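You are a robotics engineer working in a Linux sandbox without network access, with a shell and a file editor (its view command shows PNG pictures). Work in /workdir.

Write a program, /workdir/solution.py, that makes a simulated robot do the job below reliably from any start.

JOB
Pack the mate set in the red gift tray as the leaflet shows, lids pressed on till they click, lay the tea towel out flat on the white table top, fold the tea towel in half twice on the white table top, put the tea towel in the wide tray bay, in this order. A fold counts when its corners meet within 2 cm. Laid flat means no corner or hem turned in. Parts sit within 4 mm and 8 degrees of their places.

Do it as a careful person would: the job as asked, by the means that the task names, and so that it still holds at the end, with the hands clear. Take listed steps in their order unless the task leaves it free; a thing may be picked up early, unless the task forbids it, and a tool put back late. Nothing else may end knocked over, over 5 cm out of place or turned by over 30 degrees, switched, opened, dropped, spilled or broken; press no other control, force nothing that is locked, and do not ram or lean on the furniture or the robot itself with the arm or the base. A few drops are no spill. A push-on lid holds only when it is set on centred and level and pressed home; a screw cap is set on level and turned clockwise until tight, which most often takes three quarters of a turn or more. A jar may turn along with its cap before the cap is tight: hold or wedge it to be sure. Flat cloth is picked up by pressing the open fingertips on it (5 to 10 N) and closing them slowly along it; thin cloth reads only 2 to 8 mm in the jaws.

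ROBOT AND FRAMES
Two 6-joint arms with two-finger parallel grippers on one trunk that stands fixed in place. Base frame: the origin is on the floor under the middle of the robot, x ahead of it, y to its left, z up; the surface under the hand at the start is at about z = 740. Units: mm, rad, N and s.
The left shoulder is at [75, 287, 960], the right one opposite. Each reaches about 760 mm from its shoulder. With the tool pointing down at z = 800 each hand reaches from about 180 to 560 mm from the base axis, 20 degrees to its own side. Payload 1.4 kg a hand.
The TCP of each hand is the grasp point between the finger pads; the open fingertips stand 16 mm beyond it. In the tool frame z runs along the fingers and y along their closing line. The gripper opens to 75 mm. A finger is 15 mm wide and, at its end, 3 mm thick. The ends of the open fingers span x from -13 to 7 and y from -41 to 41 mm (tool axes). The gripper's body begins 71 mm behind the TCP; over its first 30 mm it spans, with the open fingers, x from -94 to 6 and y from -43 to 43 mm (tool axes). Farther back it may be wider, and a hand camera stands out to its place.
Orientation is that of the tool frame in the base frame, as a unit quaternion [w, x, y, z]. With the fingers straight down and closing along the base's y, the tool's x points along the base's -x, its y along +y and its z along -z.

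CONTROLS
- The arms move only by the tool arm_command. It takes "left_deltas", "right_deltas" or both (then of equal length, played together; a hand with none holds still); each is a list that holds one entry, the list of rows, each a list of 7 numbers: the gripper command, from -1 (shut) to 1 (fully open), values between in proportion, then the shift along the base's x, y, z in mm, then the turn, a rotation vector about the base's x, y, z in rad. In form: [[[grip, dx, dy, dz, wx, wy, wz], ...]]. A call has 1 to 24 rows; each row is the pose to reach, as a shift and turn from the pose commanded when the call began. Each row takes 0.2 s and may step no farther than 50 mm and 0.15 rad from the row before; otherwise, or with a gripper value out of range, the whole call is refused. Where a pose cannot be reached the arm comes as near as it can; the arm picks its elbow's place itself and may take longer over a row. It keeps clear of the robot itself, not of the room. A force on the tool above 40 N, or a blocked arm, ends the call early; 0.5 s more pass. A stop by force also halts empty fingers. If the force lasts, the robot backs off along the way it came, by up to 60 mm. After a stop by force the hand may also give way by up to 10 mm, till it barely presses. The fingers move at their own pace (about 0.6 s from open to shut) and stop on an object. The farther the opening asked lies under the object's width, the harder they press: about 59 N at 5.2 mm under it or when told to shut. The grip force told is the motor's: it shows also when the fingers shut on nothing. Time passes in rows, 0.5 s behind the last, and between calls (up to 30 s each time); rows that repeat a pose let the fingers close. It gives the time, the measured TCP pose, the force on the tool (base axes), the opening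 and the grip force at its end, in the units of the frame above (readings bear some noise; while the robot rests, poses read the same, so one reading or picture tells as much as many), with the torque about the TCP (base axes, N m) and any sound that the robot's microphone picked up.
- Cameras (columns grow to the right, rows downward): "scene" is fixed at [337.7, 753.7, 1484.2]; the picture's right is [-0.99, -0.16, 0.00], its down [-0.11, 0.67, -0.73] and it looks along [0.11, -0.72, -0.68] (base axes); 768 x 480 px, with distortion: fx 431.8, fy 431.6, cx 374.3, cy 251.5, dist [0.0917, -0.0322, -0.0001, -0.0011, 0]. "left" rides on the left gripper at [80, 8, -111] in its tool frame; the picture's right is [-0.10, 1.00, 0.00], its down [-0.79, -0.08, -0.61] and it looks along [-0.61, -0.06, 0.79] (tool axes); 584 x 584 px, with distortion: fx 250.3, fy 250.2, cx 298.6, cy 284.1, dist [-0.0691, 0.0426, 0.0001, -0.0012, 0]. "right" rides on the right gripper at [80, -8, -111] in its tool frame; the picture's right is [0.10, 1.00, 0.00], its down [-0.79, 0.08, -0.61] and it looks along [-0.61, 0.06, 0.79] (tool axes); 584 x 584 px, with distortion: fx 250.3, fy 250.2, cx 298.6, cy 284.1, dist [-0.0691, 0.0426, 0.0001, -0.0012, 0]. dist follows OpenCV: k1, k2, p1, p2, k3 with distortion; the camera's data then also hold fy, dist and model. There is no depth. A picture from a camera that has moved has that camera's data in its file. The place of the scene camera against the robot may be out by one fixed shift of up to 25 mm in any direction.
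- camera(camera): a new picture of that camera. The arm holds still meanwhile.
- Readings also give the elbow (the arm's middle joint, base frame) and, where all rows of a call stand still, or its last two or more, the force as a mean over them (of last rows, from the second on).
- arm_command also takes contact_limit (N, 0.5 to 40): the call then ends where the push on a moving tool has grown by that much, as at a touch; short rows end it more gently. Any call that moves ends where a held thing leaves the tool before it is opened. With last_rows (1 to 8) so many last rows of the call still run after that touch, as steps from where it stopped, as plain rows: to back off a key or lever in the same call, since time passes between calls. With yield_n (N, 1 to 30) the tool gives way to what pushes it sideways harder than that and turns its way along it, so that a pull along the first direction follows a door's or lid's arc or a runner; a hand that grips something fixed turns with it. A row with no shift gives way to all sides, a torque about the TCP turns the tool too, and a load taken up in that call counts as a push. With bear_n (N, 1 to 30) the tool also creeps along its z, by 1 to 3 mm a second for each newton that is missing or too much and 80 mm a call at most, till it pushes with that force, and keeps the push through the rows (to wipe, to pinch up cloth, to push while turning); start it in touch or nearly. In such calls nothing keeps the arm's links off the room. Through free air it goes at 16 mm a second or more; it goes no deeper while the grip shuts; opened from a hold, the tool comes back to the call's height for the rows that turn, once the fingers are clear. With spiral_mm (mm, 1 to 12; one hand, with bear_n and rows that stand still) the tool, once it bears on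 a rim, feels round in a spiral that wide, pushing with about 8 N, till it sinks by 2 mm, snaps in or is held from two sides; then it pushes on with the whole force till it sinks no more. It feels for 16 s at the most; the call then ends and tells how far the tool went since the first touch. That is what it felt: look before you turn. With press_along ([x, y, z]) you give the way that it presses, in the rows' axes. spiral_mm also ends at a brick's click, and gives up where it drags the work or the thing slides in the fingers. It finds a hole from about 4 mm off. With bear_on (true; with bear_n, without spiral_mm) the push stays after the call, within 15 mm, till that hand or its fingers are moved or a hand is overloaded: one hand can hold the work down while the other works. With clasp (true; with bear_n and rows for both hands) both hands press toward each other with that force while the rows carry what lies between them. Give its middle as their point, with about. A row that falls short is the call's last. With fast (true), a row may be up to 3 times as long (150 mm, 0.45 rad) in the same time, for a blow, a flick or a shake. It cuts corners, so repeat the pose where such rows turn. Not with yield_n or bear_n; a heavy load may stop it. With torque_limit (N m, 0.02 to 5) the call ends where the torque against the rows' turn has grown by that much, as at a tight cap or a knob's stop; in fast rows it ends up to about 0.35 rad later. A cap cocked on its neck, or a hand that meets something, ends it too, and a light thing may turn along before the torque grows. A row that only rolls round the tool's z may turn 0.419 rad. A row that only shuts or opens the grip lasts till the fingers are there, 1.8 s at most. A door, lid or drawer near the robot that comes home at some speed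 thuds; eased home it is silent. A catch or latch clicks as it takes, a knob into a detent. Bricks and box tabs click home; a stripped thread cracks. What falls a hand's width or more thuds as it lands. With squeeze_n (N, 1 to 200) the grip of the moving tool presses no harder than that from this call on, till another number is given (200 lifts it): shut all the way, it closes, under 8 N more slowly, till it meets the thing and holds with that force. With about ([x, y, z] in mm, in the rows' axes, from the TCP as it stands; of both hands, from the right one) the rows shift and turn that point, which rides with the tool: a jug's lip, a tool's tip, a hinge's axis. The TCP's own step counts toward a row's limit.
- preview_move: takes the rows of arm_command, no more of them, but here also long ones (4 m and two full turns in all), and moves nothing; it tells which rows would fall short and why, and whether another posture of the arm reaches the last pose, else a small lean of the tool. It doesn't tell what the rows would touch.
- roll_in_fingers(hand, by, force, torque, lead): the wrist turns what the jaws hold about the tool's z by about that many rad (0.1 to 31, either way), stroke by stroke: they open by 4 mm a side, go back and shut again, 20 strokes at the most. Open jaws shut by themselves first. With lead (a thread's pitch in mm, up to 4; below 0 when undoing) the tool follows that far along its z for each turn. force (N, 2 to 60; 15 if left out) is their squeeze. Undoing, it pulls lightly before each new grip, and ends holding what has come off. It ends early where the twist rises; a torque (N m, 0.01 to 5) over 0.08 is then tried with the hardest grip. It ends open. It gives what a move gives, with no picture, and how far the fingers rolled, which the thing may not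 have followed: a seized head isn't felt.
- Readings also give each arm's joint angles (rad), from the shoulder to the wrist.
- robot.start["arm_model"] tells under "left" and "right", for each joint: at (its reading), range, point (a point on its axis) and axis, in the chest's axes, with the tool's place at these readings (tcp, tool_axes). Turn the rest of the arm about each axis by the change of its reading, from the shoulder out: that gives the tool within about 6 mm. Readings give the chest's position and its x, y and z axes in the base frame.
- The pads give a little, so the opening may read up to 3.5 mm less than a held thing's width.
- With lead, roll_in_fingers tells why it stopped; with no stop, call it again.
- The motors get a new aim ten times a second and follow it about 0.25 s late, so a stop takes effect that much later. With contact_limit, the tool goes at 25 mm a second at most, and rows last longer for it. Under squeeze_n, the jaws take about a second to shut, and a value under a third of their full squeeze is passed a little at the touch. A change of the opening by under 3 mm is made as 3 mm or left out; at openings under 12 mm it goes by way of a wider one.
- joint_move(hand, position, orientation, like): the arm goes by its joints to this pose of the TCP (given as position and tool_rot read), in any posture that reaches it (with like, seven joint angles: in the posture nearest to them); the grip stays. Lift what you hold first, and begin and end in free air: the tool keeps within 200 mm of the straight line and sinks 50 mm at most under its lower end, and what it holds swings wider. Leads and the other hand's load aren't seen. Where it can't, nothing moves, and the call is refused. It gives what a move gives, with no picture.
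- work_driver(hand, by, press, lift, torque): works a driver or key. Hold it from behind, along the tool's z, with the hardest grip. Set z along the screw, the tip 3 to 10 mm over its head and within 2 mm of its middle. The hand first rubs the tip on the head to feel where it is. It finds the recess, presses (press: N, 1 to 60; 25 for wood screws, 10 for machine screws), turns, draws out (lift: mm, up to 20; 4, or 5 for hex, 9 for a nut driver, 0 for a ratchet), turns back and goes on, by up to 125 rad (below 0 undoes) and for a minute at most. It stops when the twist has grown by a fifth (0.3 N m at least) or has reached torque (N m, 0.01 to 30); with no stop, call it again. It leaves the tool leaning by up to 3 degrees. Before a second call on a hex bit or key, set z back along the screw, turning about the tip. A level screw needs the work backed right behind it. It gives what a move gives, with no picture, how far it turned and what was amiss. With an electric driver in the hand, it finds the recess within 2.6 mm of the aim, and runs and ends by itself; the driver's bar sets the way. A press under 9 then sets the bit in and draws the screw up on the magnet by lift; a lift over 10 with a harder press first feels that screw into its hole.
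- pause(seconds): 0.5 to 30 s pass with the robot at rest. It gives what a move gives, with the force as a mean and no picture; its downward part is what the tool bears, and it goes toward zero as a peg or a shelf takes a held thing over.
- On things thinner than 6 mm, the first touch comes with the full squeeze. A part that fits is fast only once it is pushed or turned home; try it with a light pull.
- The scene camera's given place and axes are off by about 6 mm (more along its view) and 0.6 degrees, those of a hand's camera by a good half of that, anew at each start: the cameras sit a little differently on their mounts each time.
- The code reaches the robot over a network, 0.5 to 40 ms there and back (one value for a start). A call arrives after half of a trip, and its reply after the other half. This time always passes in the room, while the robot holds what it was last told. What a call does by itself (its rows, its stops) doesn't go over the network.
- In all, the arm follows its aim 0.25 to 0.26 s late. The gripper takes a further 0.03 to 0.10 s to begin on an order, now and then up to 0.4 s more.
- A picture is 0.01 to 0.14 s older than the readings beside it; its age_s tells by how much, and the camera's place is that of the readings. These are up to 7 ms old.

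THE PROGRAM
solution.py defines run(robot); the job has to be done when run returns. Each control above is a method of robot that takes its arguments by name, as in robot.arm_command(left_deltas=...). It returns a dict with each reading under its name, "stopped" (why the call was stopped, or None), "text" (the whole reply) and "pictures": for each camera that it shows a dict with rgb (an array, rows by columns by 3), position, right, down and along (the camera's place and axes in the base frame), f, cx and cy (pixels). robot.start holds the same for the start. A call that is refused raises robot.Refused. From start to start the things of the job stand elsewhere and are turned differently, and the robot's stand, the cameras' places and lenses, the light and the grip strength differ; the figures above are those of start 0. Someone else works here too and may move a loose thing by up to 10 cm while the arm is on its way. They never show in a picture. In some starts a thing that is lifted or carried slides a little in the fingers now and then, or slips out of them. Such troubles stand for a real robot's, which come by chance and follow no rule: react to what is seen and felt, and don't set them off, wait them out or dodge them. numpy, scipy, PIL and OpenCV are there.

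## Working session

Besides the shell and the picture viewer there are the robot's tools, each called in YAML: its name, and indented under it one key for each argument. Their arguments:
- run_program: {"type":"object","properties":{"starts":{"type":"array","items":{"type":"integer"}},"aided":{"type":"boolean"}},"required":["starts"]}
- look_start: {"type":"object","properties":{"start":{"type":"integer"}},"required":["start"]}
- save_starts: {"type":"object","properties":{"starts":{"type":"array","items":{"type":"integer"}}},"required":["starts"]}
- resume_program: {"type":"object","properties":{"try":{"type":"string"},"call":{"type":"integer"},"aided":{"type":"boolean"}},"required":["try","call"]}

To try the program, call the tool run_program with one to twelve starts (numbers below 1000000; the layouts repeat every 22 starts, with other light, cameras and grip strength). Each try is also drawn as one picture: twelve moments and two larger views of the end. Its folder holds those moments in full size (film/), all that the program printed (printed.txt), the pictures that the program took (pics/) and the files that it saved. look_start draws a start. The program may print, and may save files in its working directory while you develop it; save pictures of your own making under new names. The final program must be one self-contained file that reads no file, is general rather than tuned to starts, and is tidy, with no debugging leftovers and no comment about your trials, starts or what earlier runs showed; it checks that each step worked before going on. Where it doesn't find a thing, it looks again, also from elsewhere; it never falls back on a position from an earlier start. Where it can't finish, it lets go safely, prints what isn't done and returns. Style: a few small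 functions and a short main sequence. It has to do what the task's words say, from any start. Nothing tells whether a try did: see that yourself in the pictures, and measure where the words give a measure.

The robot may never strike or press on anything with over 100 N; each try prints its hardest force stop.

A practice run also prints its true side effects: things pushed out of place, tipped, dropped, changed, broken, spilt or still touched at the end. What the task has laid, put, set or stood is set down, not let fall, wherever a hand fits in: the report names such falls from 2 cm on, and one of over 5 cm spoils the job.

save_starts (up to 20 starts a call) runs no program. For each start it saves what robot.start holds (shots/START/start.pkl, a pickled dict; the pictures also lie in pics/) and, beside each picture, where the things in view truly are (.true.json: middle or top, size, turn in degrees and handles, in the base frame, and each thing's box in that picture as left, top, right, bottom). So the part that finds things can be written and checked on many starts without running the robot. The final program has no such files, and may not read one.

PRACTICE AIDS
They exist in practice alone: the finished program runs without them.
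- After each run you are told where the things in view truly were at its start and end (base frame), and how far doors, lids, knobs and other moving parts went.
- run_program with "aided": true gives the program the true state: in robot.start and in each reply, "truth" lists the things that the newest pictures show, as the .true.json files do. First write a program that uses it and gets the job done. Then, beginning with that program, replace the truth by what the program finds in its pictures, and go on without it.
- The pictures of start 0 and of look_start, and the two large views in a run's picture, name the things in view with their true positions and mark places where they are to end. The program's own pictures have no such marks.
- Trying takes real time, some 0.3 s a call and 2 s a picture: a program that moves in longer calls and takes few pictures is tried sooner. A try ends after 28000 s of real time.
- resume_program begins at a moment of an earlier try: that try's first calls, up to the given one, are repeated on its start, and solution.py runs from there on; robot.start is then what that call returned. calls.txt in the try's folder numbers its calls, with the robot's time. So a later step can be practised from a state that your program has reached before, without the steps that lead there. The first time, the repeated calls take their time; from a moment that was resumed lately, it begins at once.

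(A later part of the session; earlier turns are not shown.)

run_program:
  starts: [1,7,12,24,31,36,47,57,60,70,77,79]
  aided: true

```text
start 1: the program ran to its end; ended at 352 s after 218 calls; force stops 0; side effects: none; picture: runs/039_start1/film.png
truly, at the start (base frame, mm): green yerba tin middle [655.0, -244.0, 787.0], turned -5.0 degrees; pink sugar tin middle [600.0, -325.0, 789.0], turned -90.0 degrees; orange coffee tin middle [634.0, -424.0, 789.0], turned -105.0 degrees; wooden mate cup middle [594.0, -520.0, 785.0], turned 111.0 degrees; steel drinking straw middle [517.0, -459.0, 770.0], turned -90.0 degrees; green tin lid middle [518.0, -165.0, 754.0], turned -90.0 degrees; pink tin lid middle [518.0, -245.0, 754.0], turned -90.0 degrees; orange tin lid middle [518.0, -325.0, 754.0], turned -90.0 degrees; tea towel middle [335.0, 210.0, 766.0], its own corners [[324.0, 186.0, 741.0], [463.0, 234.0, 741.0], [404.0, 150.0, 759.0], [213.0, 160.0, 741.0]], 16% lying open; white table top top [520.0, -40.0, 740.0], turned -90.0 degrees; wide tray bay top [310.0, -251.0, 745.0], turned -90.0 degrees; red gift tray middle [310.0, -340.0, 757.0], turned -90.0 degrees; mate set board middle [560.0, -340.0, 758.0], turned -90.0 degrees
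truly, at the end (base frame, mm): green yerba tin middle [655.0, -244.0, 787.0], turned -5.0 degrees; pink sugar tin middle [600.0, -325.0, 789.0], turned -90.0 degrees; orange coffee tin middle [634.0, -424.0, 789.0], turned -105.0 degrees; wooden mate cup middle [594.0, -520.0, 785.0], turned 111.0 degrees; steel drinking straw middle [517.0, -459.0, 770.0], turned -90.0 degrees; green tin lid middle [518.0, -165.0, 754.0], turned -90.0 degrees; pink tin lid middle [518.0, -245.0, 754.0], turned -90.0 degrees; orange tin lid middle [518.0, -325.0, 754.0], turned -90.0 degrees; tea towel middle [268.0, -277.0, 760.0], its own corners [[258.0, -233.0, 747.0], [169.0, -249.0, 746.0], [392.0, -289.0, 746.0], [363.0, -351.0, 746.0]], 19% lying open; white table top top [520.0, -40.0, 740.0], turned -90.0 degrees; wide tray bay top [310.0, -251.0, 745.0], turned -90.0 degrees; red gift tray middle [310.0, -340.0, 757.0], turned -90.0 degrees; mate set board middle [560.0, -340.0, 758.0], turned -90.0 degrees

start 7: the program ran to its end; ended at 400 s after 249 calls; force stops 0; side effects: none; picture: runs/039_start7/film.png
truly, at the start (base frame, mm): green yerba tin middle [653.0, -193.0, 787.0], turned 25.0 degrees; pink sugar tin middle [600.0, -275.0, 789.0], turned -90.0 degrees; orange coffee tin middle [618.0, -63.0, 787.0], turned 147.0 degrees; wooden mate cup middle [575.0, -405.0, 785.0], turned 17.0 degrees; steel drinking straw middle [517.0, -410.0, 770.0], turned -90.0 degrees; green tin lid middle [518.0, -115.0, 754.0], turned -90.0 degrees; pink tin lid middle [518.0, -195.0, 754.0], turned -90.0 degrees; orange tin lid middle [518.0, -275.0, 754.0], turned -90.0 degrees; tea towel middle [388.0, 191.0, 763.0], its own corners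 [[368.0, 174.0, 741.0], [525.0, 175.0, 741.0], [434.0, 114.0, 749.0], [222.0, 211.0, 742.0]], 19% lying open; white table top top [520.0, 10.0, 740.0], turned -90.0 degrees; wide tray bay top [310.0, -201.0, 745.0], turned -90.0 degrees; red gift tray middle [310.0, -290.0, 757.0], turned -90.0 degrees; mate set board middle [560.0, -290.0, 758.0], turned -90.0 degrees
truly, at the end (base frame, mm): green yerba tin middle [653.0, -193.0, 787.0], turned 25.0 degrees; pink sugar tin middle [600.0, -275.0, 789.0], turned -90.0 degrees; orange coffee tin middle [618.0, -63.0, 787.0], turned 147.0 degrees; wooden mate cup middle [575.0, -405.0, 785.0], turned 17.0 degrees; steel drinking straw middle [517.0, -410.0, 770.0], turned -90.0 degrees; green tin lid middle [518.0, -115.0, 754.0], turned -90.0 degrees; pink tin lid middle [518.0, -195.0, 754.0], turned -90.0 degrees; orange tin lid middle [518.0, -275.0, 754.0], turned -90.0 degrees; tea towel middle [283.0, -189.0, 760.0], its own corners [[377.0, -299.0, 746.0], [223.0, -22.0, 741.0], [190.0, -38.0, 741.0], [337.0, -303.0, 746.0]], 30% lying open; white table top top [520.0, 10.0, 740.0], turned -90.0 degrees; wide tray bay top [302.0, -230.0, 745.0], turned -88.0 degrees; red gift tray middle [305.0, -319.0, 757.0], turned -88.0 degrees; mate set board middle [560.0, -290.0, 758.0], turned -90.0 degrees

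start 12: the program ran to its end; ended at 367 s after 216 calls; force stops 0; side effects: none; picture: runs/039_start12/film.png
truly, at the start (base frame, mm): green yerba tin middle [600.0, -295.0, 789.0], turned -90.0 degrees; pink sugar tin middle [600.0, -375.0, 789.0], turned -90.0 degrees; orange coffee tin middle [600.0, -215.0, 789.0], turned -90.0 degrees; wooden mate cup middle [656.0, -498.0, 783.0], turned -96.0 degrees; steel drinking straw middle [518.0, -509.0, 770.0], turned -90.0 degrees; green tin lid middle [516.0, -168.0, 753.0], turned 18.0 degrees; pink tin lid middle [518.0, -295.0, 754.0], turned -90.0 degrees; orange tin lid middle [518.0, -375.0, 754.0], turned -90.0 degrees; tea towel middle [409.0, 132.0, 764.0], its own corners [[399.0, 112.0, 741.0], [532.0, 190.0, 741.0], [489.0, 76.0, 741.0], [299.0, 53.0, 741.0]], 18% lying open; white table top top [520.0, -90.0, 740.0], turned -90.0 degrees; wide tray bay top [310.0, -301.0, 745.0], turned -90.0 degrees; red gift tray middle [310.0, -390.0, 757.0], turned -90.0 degrees; mate set board middle [560.0, -390.0, 758.0], turned -90.0 degrees
truly, at the end (base frame, mm): green yerba tin middle [600.0, -295.0, 789.0], turned -90.0 degrees; pink sugar tin middle [600.0, -375.0, 789.0], turned -90.0 degrees; orange coffee tin middle [600.0, -215.0, 789.0], turned -90.0 degrees; wooden mate cup middle [656.0, -498.0, 783.0], turned -96.0 degrees; steel drinking straw middle [518.0, -509.0, 770.0], turned -90.0 degrees; green tin lid middle [516.0, -168.0, 753.0], turned 18.0 degrees; pink tin lid middle [518.0, -295.0, 754.0], turned -90.0 degrees; orange tin lid middle [518.0, -375.0, 754.0], turned -90.0 degrees; tea towel middle [278.0, -265.0, 759.0], its own corners [[261.0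, -121.0, 741.0], [369.0, -390.0, 747.0], [363.0, -419.0, 761.0], [244.0, -100.0, 741.0]], 33% lying open; white table top top [520.0, -90.0, 740.0], turned -90.0 degrees; wide tray bay top [310.0, -301.0, 745.0], turned -90.0 degrees; red gift tray middle [310.0, -390.0, 757.0], turned -90.0 degrees; mate set board middle [560.0, -390.0, 758.0], turned -90.0 degrees

start 24: the program ran to its end; ended at 474 s after 272 calls; force stops 0; side effects: none; picture: runs/039_start24/film.png
truly, at the start (base frame, mm): green yerba tin middle [600.0, -245.0, 789.0], turned -90.0 degrees; pink sugar tin middle [617.0, -336.0, 789.0], turned -146.0 degrees; orange coffee tin middle [602.0, -134.0, 789.0], turned 124.0 degrees; wooden mate cup middle [633.0, -499.0, 785.0], turned -156.0 degrees; steel drinking straw middle [518.0, -459.0, 770.0], turned -90.0 degrees; green tin lid middle [518.0, -165.0, 754.0], turned -90.0 degrees; pink tin lid middle [518.0, -245.0, 754.0], turned -90.0 degrees; orange tin lid middle [518.0, -325.0, 754.0], turned -90.0 degrees; tea towel middle [377.0, 155.0, 764.0], its own corners [[360.0, 144.0, 741.0], [520.0, 132.0, 741.0], [421.0, 77.0, 741.0], [236.0, 141.0, 741.0]], 18% lying open; white table top top [520.0, -40.0, 740.0], turned -90.0 degrees; wide tray bay top [310.0, -251.0, 745.0], turned -90.0 degrees; red gift tray middle [310.0, -340.0, 757.0], turned -90.0 degrees; mate set board middle [560.0, -340.0, 758.0], turned -90.0 degrees
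truly, at the end (base frame, mm): green yerba tin middle [600.0, -245.0, 789.0], turned -90.0 degrees; pink sugar tin middle [617.0, -336.0, 789.0], turned -146.0 degrees; orange coffee tin middle [602.0, -134.0, 789.0], turned 124.0 degrees; wooden mate cup middle [633.0, -499.0, 785.0], turned -156.0 degrees; steel drinking straw middle [518.0, -459.0, 770.0], turned -90.0 degrees; green tin lid middle [518.0, -165.0, 754.0], turned -90.0 degrees; pink tin lid middle [518.0, -245.0, 754.0], turned -90.0 degrees; orange tin lid middle [518.0, -325.0, 754.0], turned -90.0 degrees; tea towel middle [324.0, -219.0, 759.0], its own corners [[454.0, -320.0, 747.0], [242.0, -89.0, 741.0], [228.0, -91.0, 741.0], [454.0, -253.0, 766.0]], 26% lying open; white table top top [520.0, -40.0, 740.0], turned -90.0 degrees; wide tray bay top [310.0, -251.0, 745.0], turned -90.0 degrees; red gift tray middle [310.0, -340.0, 757.0], turned -90.0 degrees; mate set board middle [560.0, -340.0, 758.0], turned -90.0 degrees

start 31: the program ran to its end; ended at 350 s after 205 calls; force stops 0; side effects: none; picture: runs/039_start31/film.png
truly, at the start (base frame, mm): green yerba tin middle [596.0, -503.0, 789.0], turned -16.0 degrees; pink sugar tin middle [600.0, -325.0, 789.0], turned -90.0 degrees; orange coffee tin middle [607.0, -113.0, 787.0], turned -124.0 degrees; wooden mate cup middle [627.0, -405.0, 785.0], turned -103.0 degrees; steel drinking straw middle [517.0, -460.0, 770.0], turned -90.0 degrees; green tin lid middle [518.0, -165.0, 754.0], turned -90.0 degrees; pink tin lid middle [613.0, -246.0, 754.0], turned 74.0 degrees; orange tin lid middle [518.0, -325.0, 754.0], turned -90.0 degrees; tea towel middle [350.0, 132.0, 766.0], its own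 corners [[326.0, 122.0, 741.0], [482.0, 113.0, 741.0], [385.0, 41.0, 741.0], [212.0, 101.0, 741.0]], 19% lying open; white table top top [520.0, -40.0, 740.0], turned -90.0 degrees; wide tray bay top [310.0, -251.0, 745.0], turned -90.0 degrees; red gift tray middle [310.0, -340.0, 757.0], turned -90.0 degrees; mate set board middle [560.0, -340.0, 758.0], turned -90.0 degrees
truly, at the end (base frame, mm): green yerba tin middle [596.0, -503.0, 789.0], turned -16.0 degrees; pink sugar tin middle [600.0, -325.0, 789.0], turned -90.0 degrees; orange coffee tin middle [607.0, -113.0, 787.0], turned -124.0 degrees; wooden mate cup middle [627.0, -405.0, 785.0], turned -103.0 degrees; steel drinking straw middle [517.0, -460.0, 770.0], turned -90.0 degrees; green tin lid middle [518.0, -165.0, 754.0], turned -90.0 degrees; pink tin lid middle [613.0, -246.0, 754.0], turned 74.0 degrees; orange tin lid middle [518.0, -325.0, 754.0], turned -90.0 degrees; tea towel middle [296.0, -213.0, 761.0], its own corners [[228.0, -226.0, 748.0], [296.0, -91.0, 741.0], [254.0, -122.0, 741.0], [335.0, -275.0, 767.0]], 29% lying open; white table top top [520.0, -40.0, 740.0], turned -90.0 degrees; wide tray bay top [310.0, -251.0, 745.0], turned -90.0 degrees; red gift tray middle [310.0, -340.0, 757.0], turned -90.0 degrees; mate set board middle [560.0, -340.0, 758.0], turned -90.0 degrees

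start 36: the program ran to its end; ended at 434 s after 250 calls; force stops 0; side effects: none; picture: runs/039_start36/film.png
truly, at the start (base frame, mm): green yerba tin middle [600.0, -295.0, 789.0], turned -90.0 degrees; pink sugar tin middle [600.0, -375.0, 789.0], turned -90.0 degrees; orange coffee tin middle [623.0, -177.0, 789.0], turned 111.0 degrees; wooden mate cup middle [622.0, -505.0, 785.0], turned 90.0 degrees; steel drinking straw middle [517.0, -509.0, 770.0], turned -90.0 degrees; green tin lid middle [518.0, -215.0, 754.0], turned -90.0 degrees; pink tin lid middle [518.0, -295.0, 754.0], turned -90.0 degrees; orange tin lid middle [518.0, -375.0, 754.0], turned -90.0 degrees; tea towel middle [384.0, 158.0, 764.0], its own corners [[360.0, 144.0, 741.0], [515.0, 209.0, 741.0], [450.0, 127.0, 741.0], [225.0, 108.0, 741.0]], 20% lying open; white table top top [520.0, -90.0, 740.0], turned -90.0 degrees; wide tray bay top [310.0, -301.0, 745.0], turned -90.0 degrees; red gift tray middle [310.0, -390.0, 757.0], turned -90.0 degrees; mate set board middle [560.0, -390.0, 758.0], turned -90.0 degrees
truly, at the end (base frame, mm): green yerba tin middle [600.0, -295.0, 789.0], turned -90.0 degrees; pink sugar tin middle [600.0, -375.0, 789.0], turned -90.0 degrees; orange coffee tin middle [623.0, -177.0, 789.0], turned 111.0 degrees; wooden mate cup middle [622.0, -505.0, 785.0], turned 90.0 degrees; steel drinking straw middle [517.0, -509.0, 770.0], turned -90.0 degrees; green tin lid middle [518.0, -215.0, 754.0], turned -90.0 degrees; pink tin lid middle [518.0, -295.0, 754.0], turned -90.0 degrees; orange tin lid middle [518.0, -375.0, 754.0], turned -90.0 degrees; tea towel middle [306.0, -272.0, 760.0], its own corners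 [[244.0, -177.0, 741.0], [407.0, -377.0, 746.0], [424.0, -388.0, 754.0], [256.0, -162.0, 741.0]], 26% lying open; white table top top [520.0, -90.0, 740.0], turned -90.0 degrees; wide tray bay top [310.0, -301.0, 745.0], turned -90.0 degrees; red gift tray middle [310.0, -390.0, 757.0], turned -90.0 degrees; mate set board middle [560.0, -390.0, 758.0], turned -90.0 degrees

start 47: the program ran to its end; ended at 381 s after 224 calls; force stops 0; side effects: none; picture: runs/039_start47/film.png
truly, at the start (base frame, mm): green yerba tin middle [656.0, -364.0, 787.0], turned 65.0 degrees; pink sugar tin middle [577.0, -576.0, 789.0], turned 74.0 degrees; orange coffee tin middle [618.0, -161.0, 787.0], turned 132.0 degrees; wooden mate cup middle [600.0, -465.0, 785.0], turned -90.0 degrees; steel drinking straw middle [517.0, -510.0, 770.0], turned -90.0 degrees; green tin lid middle [518.0, -215.0, 754.0], turned -90.0 degrees; pink tin lid middle [518.0, -295.0, 754.0], turned -90.0 degrees; orange tin lid middle [518.0, -375.0, 754.0], turned -90.0 degrees; tea towel middle [360.0, 95.0, 769.0], its own corners [[335.0, 73.0, 741.0], [496.0, 90.0, 741.0], [413.0, 27.0, 782.0], [222.0, 47.0, 741.0]], 17% lying open; white table top top [520.0, -90.0, 740.0], turned -90.0 degrees; wide tray bay top [310.0, -301.0, 745.0], turned -90.0 degrees; red gift tray middle [310.0, -390.0, 757.0], turned -90.0 degrees; mate set board middle [560.0, -390.0, 758.0], turned -90.0 degrees
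truly, at the end (base frame, mm): green yerba tin middle [656.0, -364.0, 787.0], turned 65.0 degrees; pink sugar tin middle [577.0, -576.0, 789.0], turned 74.0 degrees; orange coffee tin middle [618.0, -161.0, 787.0], turned 132.0 degrees; wooden mate cup middle [600.0, -465.0, 785.0], turned -90.0 degrees; steel drinking straw middle [517.0, -510.0, 770.0], turned -90.0 degrees; green tin lid middle [518.0, -215.0, 754.0], turned -90.0 degrees; pink tin lid middle [518.0, -295.0, 754.0], turned -90.0 degrees; orange tin lid middle [518.0, -375.0, 754.0], turned -90.0 degrees; tea towel middle [304.0, -234.0, 761.0], its own corners [[191.0, -322.0, 746.0], [277.0, -121.0, 741.0], [238.0, -173.0, 741.0], [434.0, -327.0, 759.0]], 32% lying open; white table top top [520.0, -90.0, 740.0], turned -90.0 degrees; wide tray bay top [310.0, -301.0, 745.0], turned -90.0 degrees; red gift tray middle [310.0, -390.0, 757.0], turned -90.0 degrees; mate set board middle [560.0, -390.0, 758.0], turned -90.0 degrees

start 57: the program ran to its end; ended at 329 s after 193 calls; force stops 0; side effects: none; picture: runs/039_start57/film.png
truly, at the start (base frame, mm): green yerba tin middle [600.0, -295.0, 789.0], turned -90.0 degrees; pink sugar tin middle [631.0, -385.0, 789.0], turned -131.0 degrees; orange coffee tin middle [600.0, -215.0, 789.0], turned -90.0 degrees; wooden mate cup middle [606.0, -536.0, 785.0], turned 92.0 degrees; steel drinking straw middle [517.0, -509.0, 770.0], turned -90.0 degrees; green tin lid middle [518.0, -215.0, 754.0], turned -90.0 degrees; pink tin lid middle [518.0, -295.0, 754.0], turned -90.0 degrees; orange tin lid middle [528.0, -364.0, 754.0], turned 89.0 degrees; tea towel middle [346.0, 151.0, 764.0], its own corners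 [[333.0, 128.0, 741.0], [477.0, 197.0, 741.0], [418.0, 103.0, 750.0], [231.0, 78.0, 741.0]], 18% lying open; white table top top [520.0, -90.0, 740.0], turned -90.0 degrees; wide tray bay top [310.0, -301.0, 745.0], turned -90.0 degrees; red gift tray middle [310.0, -390.0, 757.0], turned -90.0 degrees; mate set board middle [560.0, -390.0, 758.0], turned -90.0 degrees
truly, at the end (base frame, mm): green yerba tin middle [600.0, -295.0, 789.0], turned -90.0 degrees; pink sugar tin middle [631.0, -385.0, 789.0], turned -131.0 degrees; orange coffee tin middle [600.0, -215.0, 789.0], turned -90.0 degrees; wooden mate cup middle [606.0, -536.0, 785.0], turned 92.0 degrees; steel drinking straw middle [517.0, -509.0, 770.0], turned -90.0 degrees; green tin lid middle [518.0, -215.0, 754.0], turned -90.0 degrees; pink tin lid middle [518.0, -295.0, 754.0], turned -90.0 degrees; orange tin lid middle [528.0, -364.0, 754.0], turned 89.0 degrees; tea towel middle [271.0, -318.0, 763.0], its own corners [[224.0, -290.0, 747.0], [273.0, -410.0, 746.0], [374.0, -352.0, 746.0], [438.0, -354.0, 750.0]], 21% lying open; white table top top [520.0, -90.0, 740.0], turned -90.0 degrees; wide tray bay top [310.0, -301.0, 745.0], turned -90.0 degrees; red gift tray middle [310.0, -390.0, 757.0], turned -90.0 degrees; mate set board middle [560.0, -390.0, 758.0], turned -90.0 degrees

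start 60: the program ran to its end; ended at 313 s after 190 calls; force stops 0; side effects: none; picture: runs/039_start60/film.png
truly, at the start (base frame, mm): green yerba tin middle [609.0, -250.0, 789.0], turned -163.0 degrees; pink sugar tin middle [600.0, -375.0, 789.0], turned -90.0 degrees; orange coffee tin middle [621.0, -161.0, 787.0], turned -3.0 degrees; wooden mate cup middle [583.0, -549.0, 785.0], turned 60.0 degrees; steel drinking straw middle [517.0, -510.0, 770.0], turned -90.0 degrees; green tin lid middle [541.0, -169.0, 753.0], turned -95.0 degrees; pink tin lid middle [518.0, -295.0, 754.0], turned -90.0 degrees; orange tin lid middle [594.0, -463.0, 754.0], turned -94.0 degrees; tea towel middle [387.0, 150.0, 763.0], its own corners [[362.0, 140.0, 741.0], [528.0, 122.0, 741.0], [423.0, 69.0, 741.0], [240.0, 147.0, 741.0]], 18% lying open; white table top top [520.0, -90.0, 740.0], turned -90.0 degrees; wide tray bay top [310.0, -301.0, 745.0], turned -90.0 degrees; red gift tray middle [310.0, -390.0, 757.0], turned -90.0 degrees; mate set leaflet middle [703.0, 101.0, 873.0], turned -88.0 degrees; mate set board middle [560.0, -390.0, 758.0], turned -90.0 degrees
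truly, at the end (base frame, mm): green yerba tin middle [609.0, -250.0, 789.0], turned -163.0 degrees; pink sugar tin middle [600.0, -375.0, 789.0], turned -90.0 degrees; orange coffee tin middle [621.0, -161.0, 787.0], turned -3.0 degrees; wooden mate cup middle [583.0, -549.0, 785.0], turned 60.0 degrees; steel drinking straw middle [517.0, -510.0, 770.0], turned -90.0 degrees; green tin lid middle [541.0, -169.0, 753.0], turned -95.0 degrees; pink tin lid middle [518.0, -295.0, 754.0], turned -90.0 degrees; orange tin lid middle [594.0, -463.0, 754.0], turned -94.0 degrees; tea towel middle [297.0, -211.0, 765.0], its own corners [[231.0, -177.0, 756.0], [282.0, -278.0, 748.0], [352.0, -383.0, 747.0], [272.0, -146.0, 750.0]], 25% lying open; white table top top [520.0, -90.0, 740.0], turned -90.0 degrees; wide tray bay top [310.0, -301.0, 745.0], turned -90.0 degrees; red gift tray middle [310.0, -390.0, 757.0], turned -90.0 degrees; mate set board middle [560.0, -390.0, 758.0], turned -90.0 degrees

start 70: the program ran to its end; ended at 369 s after 216 calls; force stops 0; side effects: none; picture: runs/039_start70/film.png
truly, at the start (base frame, mm): green yerba tin middle [592.0, -232.0, 789.0], turned -16.0 degrees; pink sugar tin middle [566.0, -465.0, 789.0], turned 86.0 degrees; orange coffee tin middle [628.0, -91.0, 789.0], turned 49.0 degrees; wooden mate cup middle [636.0, -323.0, 785.0], turned -68.0 degrees; steel drinking straw middle [515.0, -420.0, 770.0], turned -90.0 degrees; green tin lid middle [516.0, -125.0, 754.0], turned -90.0 degrees; pink tin lid middle [516.0, -205.0, 754.0], turned -90.0 degrees; orange tin lid middle [516.0, -285.0, 754.0], turned -90.0 degrees; tea towel middle [365.0, 202.0, 764.0], its own corners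 [[334.0, 200.0, 741.0], [498.0, 203.0, 741.0], [412.0, 131.0, 741.0], [206.0, 194.0, 741.0]], 19% lying open; white table top top [520.0, 10.0, 740.0], turned -90.0 degrees; wide tray bay top [310.0, -201.0, 745.0], turned -90.0 degrees; red gift tray middle [310.0, -290.0, 757.0], turned -90.0 degrees; mate set board middle [558.0, -300.0, 758.0], turned -90.0 degrees; mate set leaflet middle [697.0, 200.0, 873.0], turned -76.0 degrees
truly, at the end (base frame, mm): green yerba tin middle [592.0, -232.0, 789.0], turned -16.0 degrees; pink sugar tin middle [566.0, -465.0, 789.0], turned 86.0 degrees; orange coffee tin middle [628.0, -91.0, 789.0], turned 49.0 degrees; wooden mate cup middle [636.0, -323.0, 785.0], turned -68.0 degrees; steel drinking straw middle [515.0, -420.0, 770.0], turned -90.0 degrees; green tin lid middle [516.0, -125.0, 754.0], turned -90.0 degrees; pink tin lid middle [516.0, -205.0, 754.0], turned -90.0 degrees; orange tin lid middle [516.0, -285.0, 754.0], turned -90.0 degrees; tea towel middle [271.0, -150.0, 762.0], its own corners [[333.0, -336.0, 746.0], [254.0, 44.0, 747.0], [271.0, 41.0, 741.0], [245.0, -276.0, 746.0]], 24% lying open; white table top top [520.0, 10.0, 740.0], turned -90.0 degrees; wide tray bay top [308.0, -218.0, 745.0], turned -90.0 degrees; red gift tray middle [309.0, -307.0, 757.0], turned -90.0 degrees; mate set board middle [558.0, -300.0, 758.0], turned -90.0 degrees

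start 77: the program ran to its end; ended at 183 s after 115 calls; force stops 0; side effects: none; picture: runs/039_start77/film.png
truly, at the start (base frame, mm): green yerba tin middle [595.0, -453.0, 789.0], turned -136.0 degrees; pink sugar tin middle [600.0, -275.0, 789.0], turned -90.0 degrees; orange coffee tin middle [618.0, -90.0, 789.0], turned 9.0 degrees; wooden mate cup middle [600.0, -365.0, 785.0], turned -90.0 degrees; steel drinking straw middle [517.0, -409.0, 770.0], turned -90.0 degrees; green tin lid middle [518.0, -115.0, 754.0], turned -90.0 degrees; pink tin lid middle [548.0, -199.0, 754.0], turned 1.0 degrees; orange tin lid middle [637.0, -188.0, 754.0], turned 23.0 degrees; tea towel middle [351.0, 199.0, 766.0], its own corners [[323.0, 185.0, 741.0], [486.0, 197.0, 741.0], [399.0, 121.0, 755.0], [180.0, 215.0, 741.0]], 19% lying open; white table top top [520.0, 10.0, 740.0], turned -90.0 degrees; wide tray bay top [310.0, -201.0, 745.0], turned -90.0 degrees; red gift tray middle [310.0, -290.0, 757.0], turned -90.0 degrees; mate set board middle [560.0, -290.0, 758.0], turned -90.0 degrees
truly, at the end (base frame, mm): green yerba tin middle [595.0, -453.0, 789.0], turned -136.0 degrees; pink sugar tin middle [600.0, -275.0, 789.0], turned -90.0 degrees; orange coffee tin middle [617.0, -91.0, 789.0], turned 6.0 degrees; wooden mate cup middle [600.0, -365.0, 785.0], turned -90.0 degrees; steel drinking straw middle [517.0, -409.0, 770.0], turned -90.0 degrees; green tin lid middle [518.0, -115.0, 754.0], turned -90.0 degrees; pink tin lid middle [548.0, -199.0, 754.0], turned 1.0 degrees; orange tin lid middle [637.0, -188.0, 754.0], turned 23.0 degrees; tea towel middle [368.0, 136.0, 752.0], its own corners [[425.0,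 120.0, 747.0], [462.0, -7.0, 751.0], [215.0, 167.0, 756.0], [247.0, 299.0, 741.0]], 33% lying open; white table top top [520.0, 10.0, 740.0], turned -90.0 degrees; wide tray bay top [311.0, -228.0, 745.0], turned -91.0 degrees; red gift tray middle [310.0, -317.0, 757.0], turned -91.0 degrees; mate set board middle [560.0, -290.0, 758.0], turned -90.0 degrees
~~~~~~^^^
  File "solution.py", line 1052, in spread
    raise Trouble("the towel does not lie flat")
<run_path>.Trouble: the towel does not lie flat

start 79: the program ran to its end; ended at 353 s after 213 calls; force stops 0; side effects: none; picture: runs/039_start79/film.png
truly, at the start (base frame, mm): green yerba tin middle [600.0, -295.0, 789.0], turned -90.0 degrees; pink sugar tin middle [631.0, -385.0, 789.0], turned -131.0 degrees; orange coffee tin middle [600.0, -215.0, 789.0], turned -90.0 degrees; wooden mate cup middle [606.0, -536.0, 785.0], turned 92.0 degrees; steel drinking straw middle [518.0, -509.0, 770.0], turned -90.0 degrees; green tin lid middle [518.0, -215.0, 754.0], turned -90.0 degrees; pink tin lid middle [518.0, -295.0, 754.0], turned -90.0 degrees; orange tin lid middle [528.0, -364.0, 754.0], turned 89.0 degrees; tea towel middle [346.0, 151.0, 764.0], its own corners [[333.0, 128.0, 741.0], [477.0, 197.0, 741.0], [418.0, 103.0, 750.0], [231.0, 78.0, 741.0]], 18% lying open; white table top top [520.0, -90.0, 740.0], turned -90.0 degrees; wide tray bay top [310.0, -301.0, 745.0], turned -90.0 degrees; red gift tray middle [310.0, -390.0, 757.0], turned -90.0 degrees; mate set board middle [560.0, -390.0, 758.0], turned -90.0 degrees
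truly, at the end (base frame, mm): green yerba tin middle [600.0, -295.0, 789.0], turned -90.0 degrees; pink sugar tin middle [631.0, -385.0, 789.0], turned -131.0 degrees; orange coffee tin middle [600.0, -215.0, 789.0], turned -90.0 degrees; wooden mate cup middle [606.0, -536.0, 785.0], turned 92.0 degrees; steel drinking straw middle [518.0, -509.0, 770.0], turned -90.0 degrees; green tin lid middle [518.0, -215.0, 754.0], turned -90.0 degrees; pink tin lid middle [518.0, -295.0, 754.0], turned -90.0 degrees; orange tin lid middle [528.0, -364.0, 754.0], turned 89.0 degrees; tea towel middle [281.0, -334.0, 763.0], its own corners [[400.0, -348.0, 793.0], [263.0, -296.0, 746.0], [419.0, -356.0, 758.0], [371.0, -310.0, 762.0]], 20% lying open; white table top top [520.0, -90.0, 740.0], turned -90.0 degrees; wide tray bay top [310.0, -301.0, 745.0], turned -90.0 degrees; red gift tray middle [310.0, -390.0, 757.0], turned -90.0 degrees; mate set board middle [560.0, -390.0, 758.0], turned -90.0 degrees
```

```bash
cd /workdir; for s in 1 7 12 24 31 36 47 57 60 70 77 79; do echo "== $s"; grep -E "^(STATE [1-9]|FLAT|RESULT|LAYERS)" runs/039_start$s/log.txt | sed 's/array//g; s/RESULT //' | cut -c1-130; done
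```

```text
== 1
STATE 1 (([ -0.,   2.,  -5., -11.,  -8.,   5.]), ([741., 742., 741., 741.]), 0.95, 756.0) ['near']
FLAT 1 False
laid 391 367.0 03:[-10,15,-2] 12:[0,-17,-3] 32:[55,435,-1] max 469
smooth 03:[4,6,0] 12:[7,6,-2] 32:[48,477,-2] max 486
fold1 done 03:[6,6,-5] 12:[9,2,-2] 32:[50,472,3] max 481 765.0
fold1 done 03:[6,6,-5] 12:[9,2,-2] 32:[50,472,3] max 481 765.0
fold2 aim 03:[6,6,-5] 12:[9,2,-2] 32:[50,472,3] max 481 765.0
LAYERS 2.4 52.8 [[-14, -44, 0], [-2, 6, 0], [-5, 10, 0], [-9, -63, -4]]
laid 03:[-13,118,-4] 12:[11,-1,-2] 32:[5,63,2] max 183
fold2 open 03:[-10,120,-5] 12:[12,-2,-2] 32:[3,60,3] max 183 788.0
fold2 done 03:[-2,158,-14] 12:[13,0,-1] 32:[-2,47,13] max 206 781.0
right look 03:[-2,158,-14] 12:[13,0,-1] 32:[-2,47,13] max 206 781.0
LAYERS 3.3 53.0 [[3, -2, 0], [39, -6, 0], [41, 9, 10], [61, -10, -13]]
smooth 03:[-28,164,-5] 12:[20,-7,-4] 32:[-9,45,1] max 223
knocked 03:[5,174,0] 12:[23,4,-2] 32:[-41,51,-2] max 229 774.0
LAYERS 4.2 53.2 [[0, 2, 0], [-5, 5, 0], [-1, 59, -1], [2, 27, 17]]
lifted 03:[2,137,-76] 12:[19,-65,-61] 32:[-37,17,15] max 226
bayhang 03:[54,117,-181] 12:[-45,64,-169] 32:[-13,-38,13] max 222
baylaid 03:[-102,118,-13] 12:[-209,63,-8] 32:[-17,-39,6] max 218
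smooth 03:[-99,116,1] 12:[-220,58,0] 32:[-31,-42,0] max 228
bay 03:[-105,118,1] 12:[-223,40,0] 32:[-29,-62,0] max 227 805.0 [-14.6 -29.5   1.2]
== 7
STATE 1 (([  7.,  10., -21.,   5., -52., -43.]), ([741., 742., 741., 741.]), 0.98, 754.0) ['near']
FLAT 1 True
laid 375 363.0 03:[7,42,-8] 12:[-9,-30,-2] 32:[30,393,6] max 467
smooth 03:[5,45,-3] 12:[-3,1,-1] 32:[41,423,2] max 470
fold1 done 03:[4,51,-2] 12:[-4,2,-1] 32:[42,410,1] max 463 775.0
fold1 done 03:[4,51,-2] 12:[-4,2,-1] 32:[42,410,1] max 463 775.0
fold2 aim 03:[4,51,-2] 12:[-4,2,-1] 32:[42,410,1] max 463 775.0
LAYERS 10.0 45.4 [[-14, -39, 10], [-2, 2, 0], [-2, 3, 0], [-3, 2, 4]]
laid 03:[1,2,8] 12:[2,2,-2] 32:[34,50,3] max 64
fold2 open 03:[-18,1,16] 12:[14,0,0] 32:[54,43,11] max 70 783.0
fold2 done 03:[-21,-1,18] 12:[15,1,-1] 32:[54,42,8] max 69 783.0
right look 03:[-21,-1,18] 12:[15,1,-1] 32:[54,42,8] max 69 783.0
LAYERS 10.8 51.5 [[37, 16, 26], [31, 2, 0], [51, 24, 16], [30, 5, 3]]
smooth 03:[-18,-2,31] 12:[11,-27,-19] 32:[56,16,-2] max 69
knocked 03:[18,3,18] 12:[20,-14,-7] 32:[60,17,18] max 88 784.0
LAYERS 2.7 54.1 [[-21, 40, 0], [-7, 21, 0], [-4, 17, 1], [2, 44, -8]]
lifted 03:[13,43,83] 12:[18,-10,-6] 32:[54,17,13] max 133
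bayhang 03:[-25,23,98] 12:[33,16,0] 32:[30,-273,123] max 347
baylaid 03:[24,21,48] 12:[33,16,0] 32:[157,-270,5] max 312
smooth 03:[50,8,0] 12:[33,16,0] 32:[155,-265,5] max 329
bay 03:[40,4,0] 12:[33,16,0] 32:[147,-265,5] max 321 800.0 [-26.5  35.5  -1.5]
== 12
STATE 1 (([ 6.,  7., -2.,  2.,  5.,  8.]), ([741., 743., 741., 742.]), 0.99, 746.0) ['near']
FLAT 1 True
laid 380 377.0 03:[-7,33,-2] 12:[-23,-37,-1] 32:[14,401,1] max 472
smooth 03:[-8,27,-1] 12:[-24,-13,-2] 32:[17,436,-1] max 477
fold1 done 03:[-8,27,-2] 12:[-32,-11,-2] 32:[11,432,0] max 471 766.0
fold1 done 03:[-8,27,-2] 12:[-32,-11,-2] 32:[11,432,0] max 471 766.0
fold2 aim 03:[-8,27,-2] 12:[-32,-11,-2] 32:[11,432,0] max 471 766.0
LAYERS 4.4 60.0 [[-5, -43, 10], [0, 4, 0], [-8, 4, 0], [-2, -18, 26]]
laid 03:[-11,0,-18] 12:[-24,-11,-2] 32:[27,51,32] max 87
fold2 open 03:[-8,7,-20] 12:[-24,-11,-2] 32:[31,64,25] max 97 782.0
fold2 done 03:[-2,8,-15] 12:[5,-7,-1] 32:[59,72,19] max 101 783.0
right look 03:[-2,8,-15] 12:[5,-7,-1] 32:[59,72,19] max 101 783.0
LAYERS 3.6 17.7 [[16, -7, 0], [58, -2, 10], [63, -7, 9], [25, -2, 0]]
smooth 03:[-8,6,-16] 12:[17,-16,1] 32:[57,67,21] max 95
knocked 03:[-1,8,-14] 12:[34,-14,-7] 32:[83,67,12] max 111 783.0
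LAYERS 2.4 60.0 [[-7, 2, 0], [9, 36, 27], [17, 13, 33], [-7, 3, 0]]
lifted 03:[-9,-15,9] 12:[28,5,-10] 32:[63,59,-84] max 120
bayhang 03:[17,-22,1] 12:[50,-8,16] 32:[105,272,-187] max 350
baylaid 03:[17,-21,1] 12:[2,26,-17] 32:[-116,305,-54] max 331
smooth 03:[17,-21,1] 12:[6,34,-13] 32:[-126,319,-18] max 343
bay 03:[17,-21,0] 12:[6,29,-14] 32:[-119,319,-20] max 341 801.0 [-2.1 43.5  2.5]
== 24
STATE 1 (([ -4., -41., -63.,   5.,   8.,   9.]), ([741., 744., 741., 745.]), 0.95, 773.0) ['near']
STATE 2 (([ 4.,  6.,  5., -9., -2.,  3.]), ([741., 741., 741., 745.]), 0.98, 752.0) ['near', 'far']
FLAT 2 True
laid 379 357.0 03:[-19,30,-1] 12:[-12,-30,-1] 32:[26,404,1] max 464
smooth 03:[-21,27,1] 12:[-8,2,-8] 32:[33,446,-7] max 473
fold1 done 03:[-23,27,1] 12:[-5,2,-5] 32:[37,436,-3] max 463 778.0
fold1 done 03:[-23,27,1] 12:[-5,2,-5] 32:[37,436,-3] max 463 778.0
fold2 aim 03:[-23,27,1] 12:[-5,2,-5] 32:[37,436,-3] max 463 778.0
LAYERS 3.7 5.9 [[31, -22, 12], [0, 0, 0], [0, 1, 0], [3, -11, 18]]
laid 03:[-6,16,10] 12:[-5,1,-6] 32:[41,61,28] max 96
fold2 open 03:[-30,17,-17] 12:[-5,1,-6] 32:[48,6,22] max 60 781.0
fold2 done 03:[-40,13,-23] 12:[-6,1,-5] 32:[50,8,22] max 63 780.0
right look 03:[-40,13,-23] 12:[-6,1,-5] 32:[50,8,22] max 63 780.0
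LAYERS 2.9 53.1 [[-2, 57, 5], [-7, 19, 0], [-9, 27, 9], [-12, 26, 1]]
smooth 03:[-50,32,-5] 12:[-4,-3,-7] 32:[52,12,1] max 60
knocked 03:[-54,15,-12] 12:[-5,-3,-7] 32:[51,16,12] max 62 780.0
LAYERS 7.7 23.4 [[-12, 65, -3], [-16, 31, 0], [-16, 31, 1], [-14, 35, -10]]
lifted 03:[-50,37,4] 12:[-4,-2,-6] 32:[52,45,43] max 100
bayhang 03:[-45,-43,-8] 12:[14,1,0] 32:[19,-194,172] max 292
baylaid 03:[-46,-44,-3] 12:[14,1,0] 32:[184,-195,8] max 276
smooth 03:[-43,-52,-5] 12:[14,1,0] 32:[222,-191,12] max 302
bay 03:[0,-67,-19] 12:[14,2,0] 32:[226,-162,25] max 322 793.0 [33.9 62.8  3.8]
== 31
STATE 1 (([ 10.,   3., -21.,  -4., -16.,  -7.]), ([741., 743., 742., 741.]), 0.98, 751.0) ['near']
FLAT 1 True
laid 378 322.0 03:[73,40,0] 12:[-20,-3,-1] 32:[25,413,-1] max 471
smooth 03:[96,21,0] 12:[-20,23,0] 32:[3,464,0] max 495
fold1 done 03:[102,10,0] 12:[-3,27,0] 32:[19,471,0] max 496 760.0
fold1 done 03:[102,10,0] 12:[-3,27,0] 32:[19,471,0] max 496 760.0
fold2 aim 03:[102,10,0] 12:[-3,27,0] 32:[19,471,0] max 496 760.0
LAYERS 1.8 60.2 [[-23, -18, 0], [0, 0, 0], [-7, 6, 0], [17, -38, 18]]
laid 03:[-17,171,-27] 12:[8,20,0] 32:[9,98,27] max 269
fold2 open 03:[-16,166,-16] 12:[9,20,0] 32:[10,103,16] max 269 790.0
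fold2 done 03:[-49,151,-34] 12:[11,20,0] 32:[16,116,34] max 269 788.0
right look 03:[-49,151,-34] 12:[11,20,0] 32:[16,116,34] max 269 788.0
LAYERS 3.3 59.9 [[-8, -7, 0], [-1, 10, 0], [-4, 47, 0], [-9, 1, -20]]
smooth 03:[-59,129,-9] 12:[26,-11,0] 32:[16,106,9] max 255
knocked 03:[-60,126,-7] 12:[31,-8,0] 32:[-6,105,7] max 258 783.0
LAYERS 6.6 46.1 [[0, -2, 0], [-2, 14, 0], [-1, 8, 0], [22, 20, 43]]
lifted 03:[-82,93,-102] 12:[30,-2,0] 32:[16,129,102] max 244
bayhang 03:[48,58,-195] 12:[41,31,0] 32:[-79,-161,201] max 303
baylaid 03:[-117,56,-29] 12:[41,31,0] 32:[90,-160,36] max 200
smooth 03:[-118,57,-14] 12:[42,31,0] 32:[92,-161,21] max 200
bay 03:[-107,49,-19] 12:[42,31,0] 32:[81,-153,26] max 190 795.0 [-32.9  72.5   4.2]
== 36
STATE 1 (([ -95., -120.,  -37.,  -99.,  -56.,  -17.]), ([741., 743., 741., 742.]), 0.79, 775.0) ['near']
STATE 2 (([11.,  2.,  0., -4.,  4., -0.]), ([741., 743., 741., 742.]), 0.99, 752.0) ['near', 'far']
FLAT 2 True
laid 410 369.0 03:[9,17,5] 12:[17,-18,0] 32:[11,-466,-5] max 466
smooth 03:[8,-6,1] 12:[0,-22,-1] 32:[14,-468,-3] max 475
fold1 done 03:[8,-11,0] 12:[-4,-24,-3] 32:[11,-461,-5] max 472 768.0
fold1 done 03:[8,-11,0] 12:[-4,-24,-3] 32:[11,-461,-5] max 472 768.0
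fold2 aim 03:[8,-11,0] 12:[-4,-24,-3] 32:[11,-461,-5] max 472 768.0
LAYERS 2.9 8.8 [[0, 0, 0], [-2, -22, 31], [15, -40, 34], [0, 0, 0]]
laid 03:[7,-11,2] 12:[-15,-28,-25] 32:[-36,-52,-43] max 81
fold2 open 03:[7,-12,1] 12:[0,-3,-34] 32:[-11,-13,-44] max 50 785.0
fold2 done 03:[6,-12,1] 12:[-15,5,-15] 32:[-4,-1,-26] max 28 780.0
right look 03:[6,-12,1] 12:[-15,5,-15] 32:[-4,-1,-26] max 28 780.0
LAYERS 2.2 51.1 [[-10, 23, -1], [-16, 23, -8], [-12, 49, -18], [-8, 23, 0]]
smooth 03:[6,-12,0] 12:[-15,-27,-3] 32:[3,-31,-9] max 45
knocked 03:[9,-12,0] 12:[-5,-27,-3] 32:[14,-28,-6] max 47 780.0
LAYERS 4.6 51.2 [[-4, 13, 0], [9, 40, 4], [14, 38, 9], [-3, 12, 0]]
lifted 03:[8,-12,0] 12:[-18,-6,-32] 32:[-5,-70,-71] max 109
bayhang 03:[-12,-17,0] 12:[-4,-6,-48] 32:[35,211,-186] max 283
baylaid 03:[-12,-17,0] 12:[-10,3,-7] 32:[-124,217,-12] max 250
smooth 03:[-12,-16,0] 12:[-15,12,-6] 32:[-153,226,-11] max 273
bay 03:[-12,-15,0] 12:[-17,11,-8] 32:[-168,226,-13] max 282 802.0 [22.  25.   0.5]
== 47
STATE 1 (([  9.,  10., -40.,   8., -52., -33.]), ([741., 742., 741., 749.]), 0.96, 762.0) ['near']
STATE 2 (([ 11.,  12., -12.,   4., -22., -16.]), ([741., 743., 743., 741.]), 0.98, 753.0) ['near', 'far']
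FLAT 2 True
laid 376 369.0 03:[-32,50,-1] 12:[-8,-34,-2] 32:[7,390,3] max 474
smooth 03:[-33,45,3] 12:[-14,-6,-2] 32:[3,426,-1] max 477
fold1 done 03:[-36,46,3] 12:[-7,-1,-3] 32:[14,418,-2] max 465 771.0
fold1 done 03:[-36,46,3] 12:[-7,-1,-3] 32:[14,418,-2] max 465 771.0
fold2 aim 03:[-36,46,3] 12:[-7,-1,-3] 32:[14,418,-2] max 465 771.0
LAYERS 11.8 46.6 [[18, 1, -4], [0, 0, 0], [1, 0, 0], [3, -5, 0]]
laid 03:[61,181,16] 12:[-6,-2,-4] 32:[33,81,3] max 283
fold2 open 03:[63,199,-6] 12:[-6,-2,-4] 32:[31,64,24] max 284 785.0
fold2 done 03:[43,231,-2] 12:[-5,-1,-4] 32:[34,43,21] max 288 788.0
right look 03:[43,231,-2] 12:[-5,-1,-4] 32:[34,43,21] max 288 788.0
LAYERS 3.3 50.0 [[2, 10, -1], [-9, 18, 0], [-17, 16, -3], [5, 59, -7]]
lifted 03:[40,167,-52] 12:[3,0,-1] 32:[57,100,73] max 285
bayhang 03:[-13,1,-187] 12:[39,51,0] 32:[-34,-153,192] max 289
baylaid 03:[-173,-1,-19] 12:[39,51,0] 32:[126,-151,26] max 221
smooth 03:[-212,13,-10] 12:[39,52,0] 32:[165,-163,18] max 250
bay 03:[-243,5,-13] 12:[39,52,0] 32:[196,-154,18] max 260 795.0 [-25.3  65.3   1.8]
== 57
STATE 1 (([  7.,   3., -12.,  -6.,  -2.,   8.]), ([741., 741., 745., 741.]), 0.97, 752.0) ['near']
FLAT 1 True
laid 382 343.0 03:[89,41,-4] 12:[-18,-14,-1] 32:[-10,409,3] max 474
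smooth 03:[94,12,0] 12:[-15,14,-4] 32:[-18,470,-4] max 488
fold1 done 03:[101,10,0] 12:[-12,15,-3] 32:[-20,472,-3] max 489 771.0
fold1 done 03:[101,10,0] 12:[-12,15,-3] 32:[-20,472,-3] max 489 771.0
fold2 aim 03:[101,10,0] 12:[-12,15,-3] 32:[-20,472,-3] max 489 771.0
LAYERS 3.2 7.6 [[-18, -13, 0], [-1, 4, 0], [-1, 4, 0], [30, -19, 0]]
laid 03:[84,160,6] 12:[-12,15,-3] 32:[-1,48,8] max 224
fold2 open 03:[82,164,2] 12:[-12,15,-4] 32:[1,45,11] max 225 777.0
fold2 done 03:[82,216,-6] 12:[-16,17,-1] 32:[-8,-8,22] max 231 774.0
right look 03:[82,216,-6] 12:[-16,17,-1] 32:[-8,-8,22] max 231 774.0
LAYERS 7.4 23.0 [[5, 13, -2], [14, 37, 3], [16, 57, 5], [17, 49, -3]]
lifted 03:[67,163,-63] 12:[-30,-30,-61] 32:[-6,-15,16] max 200
bayhang 03:[17,60,-190] 12:[72,-46,-173] 32:[14,1,18] max 205
baylaid 03:[-153,70,-25] 12:[-90,-51,-7] 32:[15,-1,19] max 170
smooth 03:[-188,60,-5] 12:[-106,-55,0] 32:[33,5,6] max 197
bay 03:[-214,64,-3] 12:[-101,-58,0] 32:[64,-2,4] max 223 817.0 [ 16.4 -50.5   2.2]
== 60
STATE 1 (([  7.,   4., -22., -11., -47., -34.]), ([741., 742., 741., 751.]), 0.94, 758.0) ['near']
FLAT 1 True
laid 377 377.0 03:[227,13,-16] 12:[-40,87,0] 32:[2,393,16] max 466
smooth 03:[231,3,-5] 12:[-51,119,-1] 32:[-13,436,4] max 490
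fold1 done 03:[234,2,-8] 12:[-42,114,-3] 32:[-7,432,5] max 490 781.0
fold1 done 03:[234,2,-8] 12:[-42,114,-3] 32:[-7,432,5] max 490 781.0
fold2 aim 03:[234,2,-8] 12:[-42,114,-3] 32:[-7,432,5] max 490 781.0
LAYERS 10.6 54.2 [[1, -1, 0], [0, 0, 0], [1, 0, 0], [-13, -9, 1]]
laid 03:[-46,98,-9] 12:[-43,114,-3] 32:[51,138,11] max 236
fold2 open 03:[-46,99,-8] 12:[-43,113,-3] 32:[51,136,10] max 235 792.0
fold2 done 03:[-44,94,-5] 12:[-39,117,-3] 32:[57,144,8] max 238 792.0
right look 03:[-44,94,-5] 12:[-39,117,-3] 32:[57,144,8] max 238 792.0
LAYERS 2.6 6.6 [[-3, -15, -1], [0, -14, 0], [21, 36, 32], [0, -14, 0]]
lifted 03:[-44,96,-2] 12:[-67,39,-89] 32:[27,63,-82] max 181
bayhang 03:[-42,-31,7] 12:[86,64,-204] 32:[77,197,-202] max 292
baylaid 03:[-41,-31,7] 12:[-75,80,-40] 32:[-86,213,-38] max 233
smooth 03:[-41,-31,6] 12:[-85,100,-5] 32:[-95,232,-3] max 251
bay 03:[-41,-31,6] 12:[-70,105,1] 32:[-80,237,3] max 250 807.0 [-25.6  55.    5.2]
== 70
STATE 1 (([ 7., -0.,  2., -2., 10.,  5.]), ([741., 742., 741., 743.]), 0.98, 753.0) ['near']
FLAT 1 True
laid 381 372.0 03:[12,24,3] 12:[1,-31,-2] 32:[2,417,1] max 472
smooth 03:[8,9,2] 12:[5,-10,-2] 32:[15,456,1] max 475
fold1 done 03:[3,8,-1] 12:[6,0,-2] 32:[23,455,2] max 464 767.0
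fold1 done 03:[3,8,-1] 12:[6,0,-2] 32:[23,455,2] max 464 767.0
fold2 aim 03:[3,8,-1] 12:[6,0,-2] 32:[23,455,2] max 464 767.0
LAYERS 4.8 10.2 [[20, -8, 4], [2, 4, 0], [2, 6, 0], [7, -13, 32]]
laid 03:[4,24,-32] 12:[7,-2,-2] 32:[35,59,52] max 94
fold2 open 03:[16,28,15] 12:[6,-1,-1] 32:[-3,25,42] max 80 799.0
fold2 done 03:[21,90,15] 12:[3,0,-1] 32:[-29,-6,-1] max 94 782.0
right look 03:[21,90,15] 12:[3,0,-1] 32:[-29,-6,-1] max 94 782.0
LAYERS 3.3 5.0 [[30, 8, 10], [20, -3, 0], [31, -2, 17], [55, -3, 17]]
smooth 03:[13,98,37] 12:[1,3,-1] 32:[4,-5,-1] max 106
knocked 03:[16,96,18] 12:[1,2,-2] 32:[-10,-15,-2] max 99 780.0
LAYERS 2.7 49.9 [[-7, 4, -4], [2, 10, 0], [2, 10, 0], [20, 10, 0]]
lifted 03:[-25,78,21] 12:[1,2,-1] 32:[22,-12,7] max 85
bayhang 03:[1,-77,93] 12:[-16,4,7] 32:[-50,-304,51] max 410
baylaid 03:[88,-59,0] 12:[-17,3,5] 32:[-17,-318,5] max 390
smooth 03:[90,-60,0] 12:[-17,3,6] 32:[-22,-317,5] max 389
bay 03:[88,-60,0] 12:[-17,3,6] 32:[-26,-317,5] max 388 795.0 [-33.1  69.3   0. ]
== 77
STATE 1 (([-336., -362., -195.,  -45., -376., -359.]), ([750., 751., 751., 990.]), 0.24, 1018.0) ['near']
STATE 2 (([-333., -366.,  -97.,  -47., -207., -329.]), ([747., 751., 756., 741.]), 0.33, 789.0) ['near', 'far']
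== 79
STATE 1 (([  4.,   4., -17.,   5.,  -4.,   4.]), ([741., 741., 741., 741.]), 0.98, 754.0) ['near']
FLAT 1 True
laid 378 372.0 03:[-2,22,-2] 12:[-25,-35,-1] 32:[17,410,1] max 469
smooth 03:[-5,7,-2] 12:[-22,-24,-2] 32:[23,441,0] max 474
fold1 done 03:[-9,6,-2] 12:[-27,-15,-2] 32:[23,436,0] max 459 769.0
fold1 done 03:[-9,6,-2] 12:[-27,-15,-2] 32:[23,436,0] max 459 769.0
fold2 aim 03:[-9,6,-2] 12:[-27,-15,-2] 32:[23,436,0] max 459 769.0
LAYERS 2.9 51.3 [[4, -23, 22], [1, -1, 0], [1, 0, 0], [-14, -15, 56]]
laid 03:[-45,9,8] 12:[-27,-16,-2] 32:[55,44,18] max 104
fold2 open 03:[-17,7,34] 12:[-25,-16,-2] 32:[47,18,0] max 80 790.0
fold2 done 03:[-20,-5,27] 12:[-16,-12,-2] 32:[53,24,0] max 78 791.0
right look 03:[-20,-5,27] 12:[-16,-12,-2] 32:[53,24,0] max 78 791.0
LAYERS 6.9 7.2 [[23, 4, 5], [12, 21, 15], [-4, 13, 14], [4, -8, 0]]
smooth 03:[-7,15,26] 12:[15,-10,-2] 32:[72,14,0] max 76
knocked 03:[-1,11,30] 12:[-2,4,-1] 32:[53,21,2] max 69 790.0
LAYERS 7.1 38.5 [[-14, 54, 39], [-3, 41, 3], [-12, 60, 13], [4, 48, 18]]
lifted 03:[-20,14,56] 12:[10,-49,-48] 32:[73,-2,25] max 149
bayhang 03:[-6,-26,61] 12:[49,88,-163] 32:[-15,75,20] max 257
baylaid 03:[-3,-27,61] 12:[-115,94,-1] 32:[-10,80,14] max 149
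smooth 03:[19,-39,36] 12:[-150,78,-1] 32:[-46,65,16] max 169
bay 03:[29,-38,31] 12:[-156,60,-12] 32:[-48,46,4] max 168 795.0 [ 52.  -26.5  19.8]
```

```bash
cd /workdir; for s in 1 7 12 24 31 36 47 57 60 70 77 79; do echo -n "$s: "; grep -E "^  t" runs/039_start$s/log.txt | tail -1 | cut -c1-16 | tr '\n' ' '; stat -c %y runs/039_start$s/log.txt runs/039_start$s/calls.txt | cut -c12-19 | tr '\n' ' '; echo; done; cd dev;  python3 h3.py 8 0.9 "039_start12:@T fold1 " "039_start24:@T fold1 " "039_start31:@T fold1 " "039_start36:@T fold1 " "039_start57:@T fold1 " "039_start79:@T fold1 "; python3 -c "
import cv2;i=cv2.imread('../v/a.png');cv2.imwrite('../v/a.png',cv2.resize(i,None,fx=.78,fy=.78,interpolation=cv2.INTER_AREA))"
```

```text
1:   t352.2 r1298 r 04:56:50 00:00:00 
7:   t400.4 r1319 r 05:00:08 00:00:00 
12:   t366.9 r1238 r 04:58:49 00:00:00 
24:   t474.1 r1501 r 05:03:00 00:00:00 
31:   t349.6 r1273 r 04:56:24 00:00:00 
36:   t433.9 r1423 r 05:01:50 00:00:00 
47:   t380.7 r1211 r 04:58:20 00:00:00 
57:   t329.2 r1135 r 04:54:04 00:00:00 
60:   t312.5 r989 r  04:54:38 00:00:00 
70:   t369.3 r1387 r 04:58:16 00:00:00 
77:   t182.7 r628 l  04:45:34 00:00:00 
79:   t352.6 r1318 r 04:57:05 00:00:00 
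```

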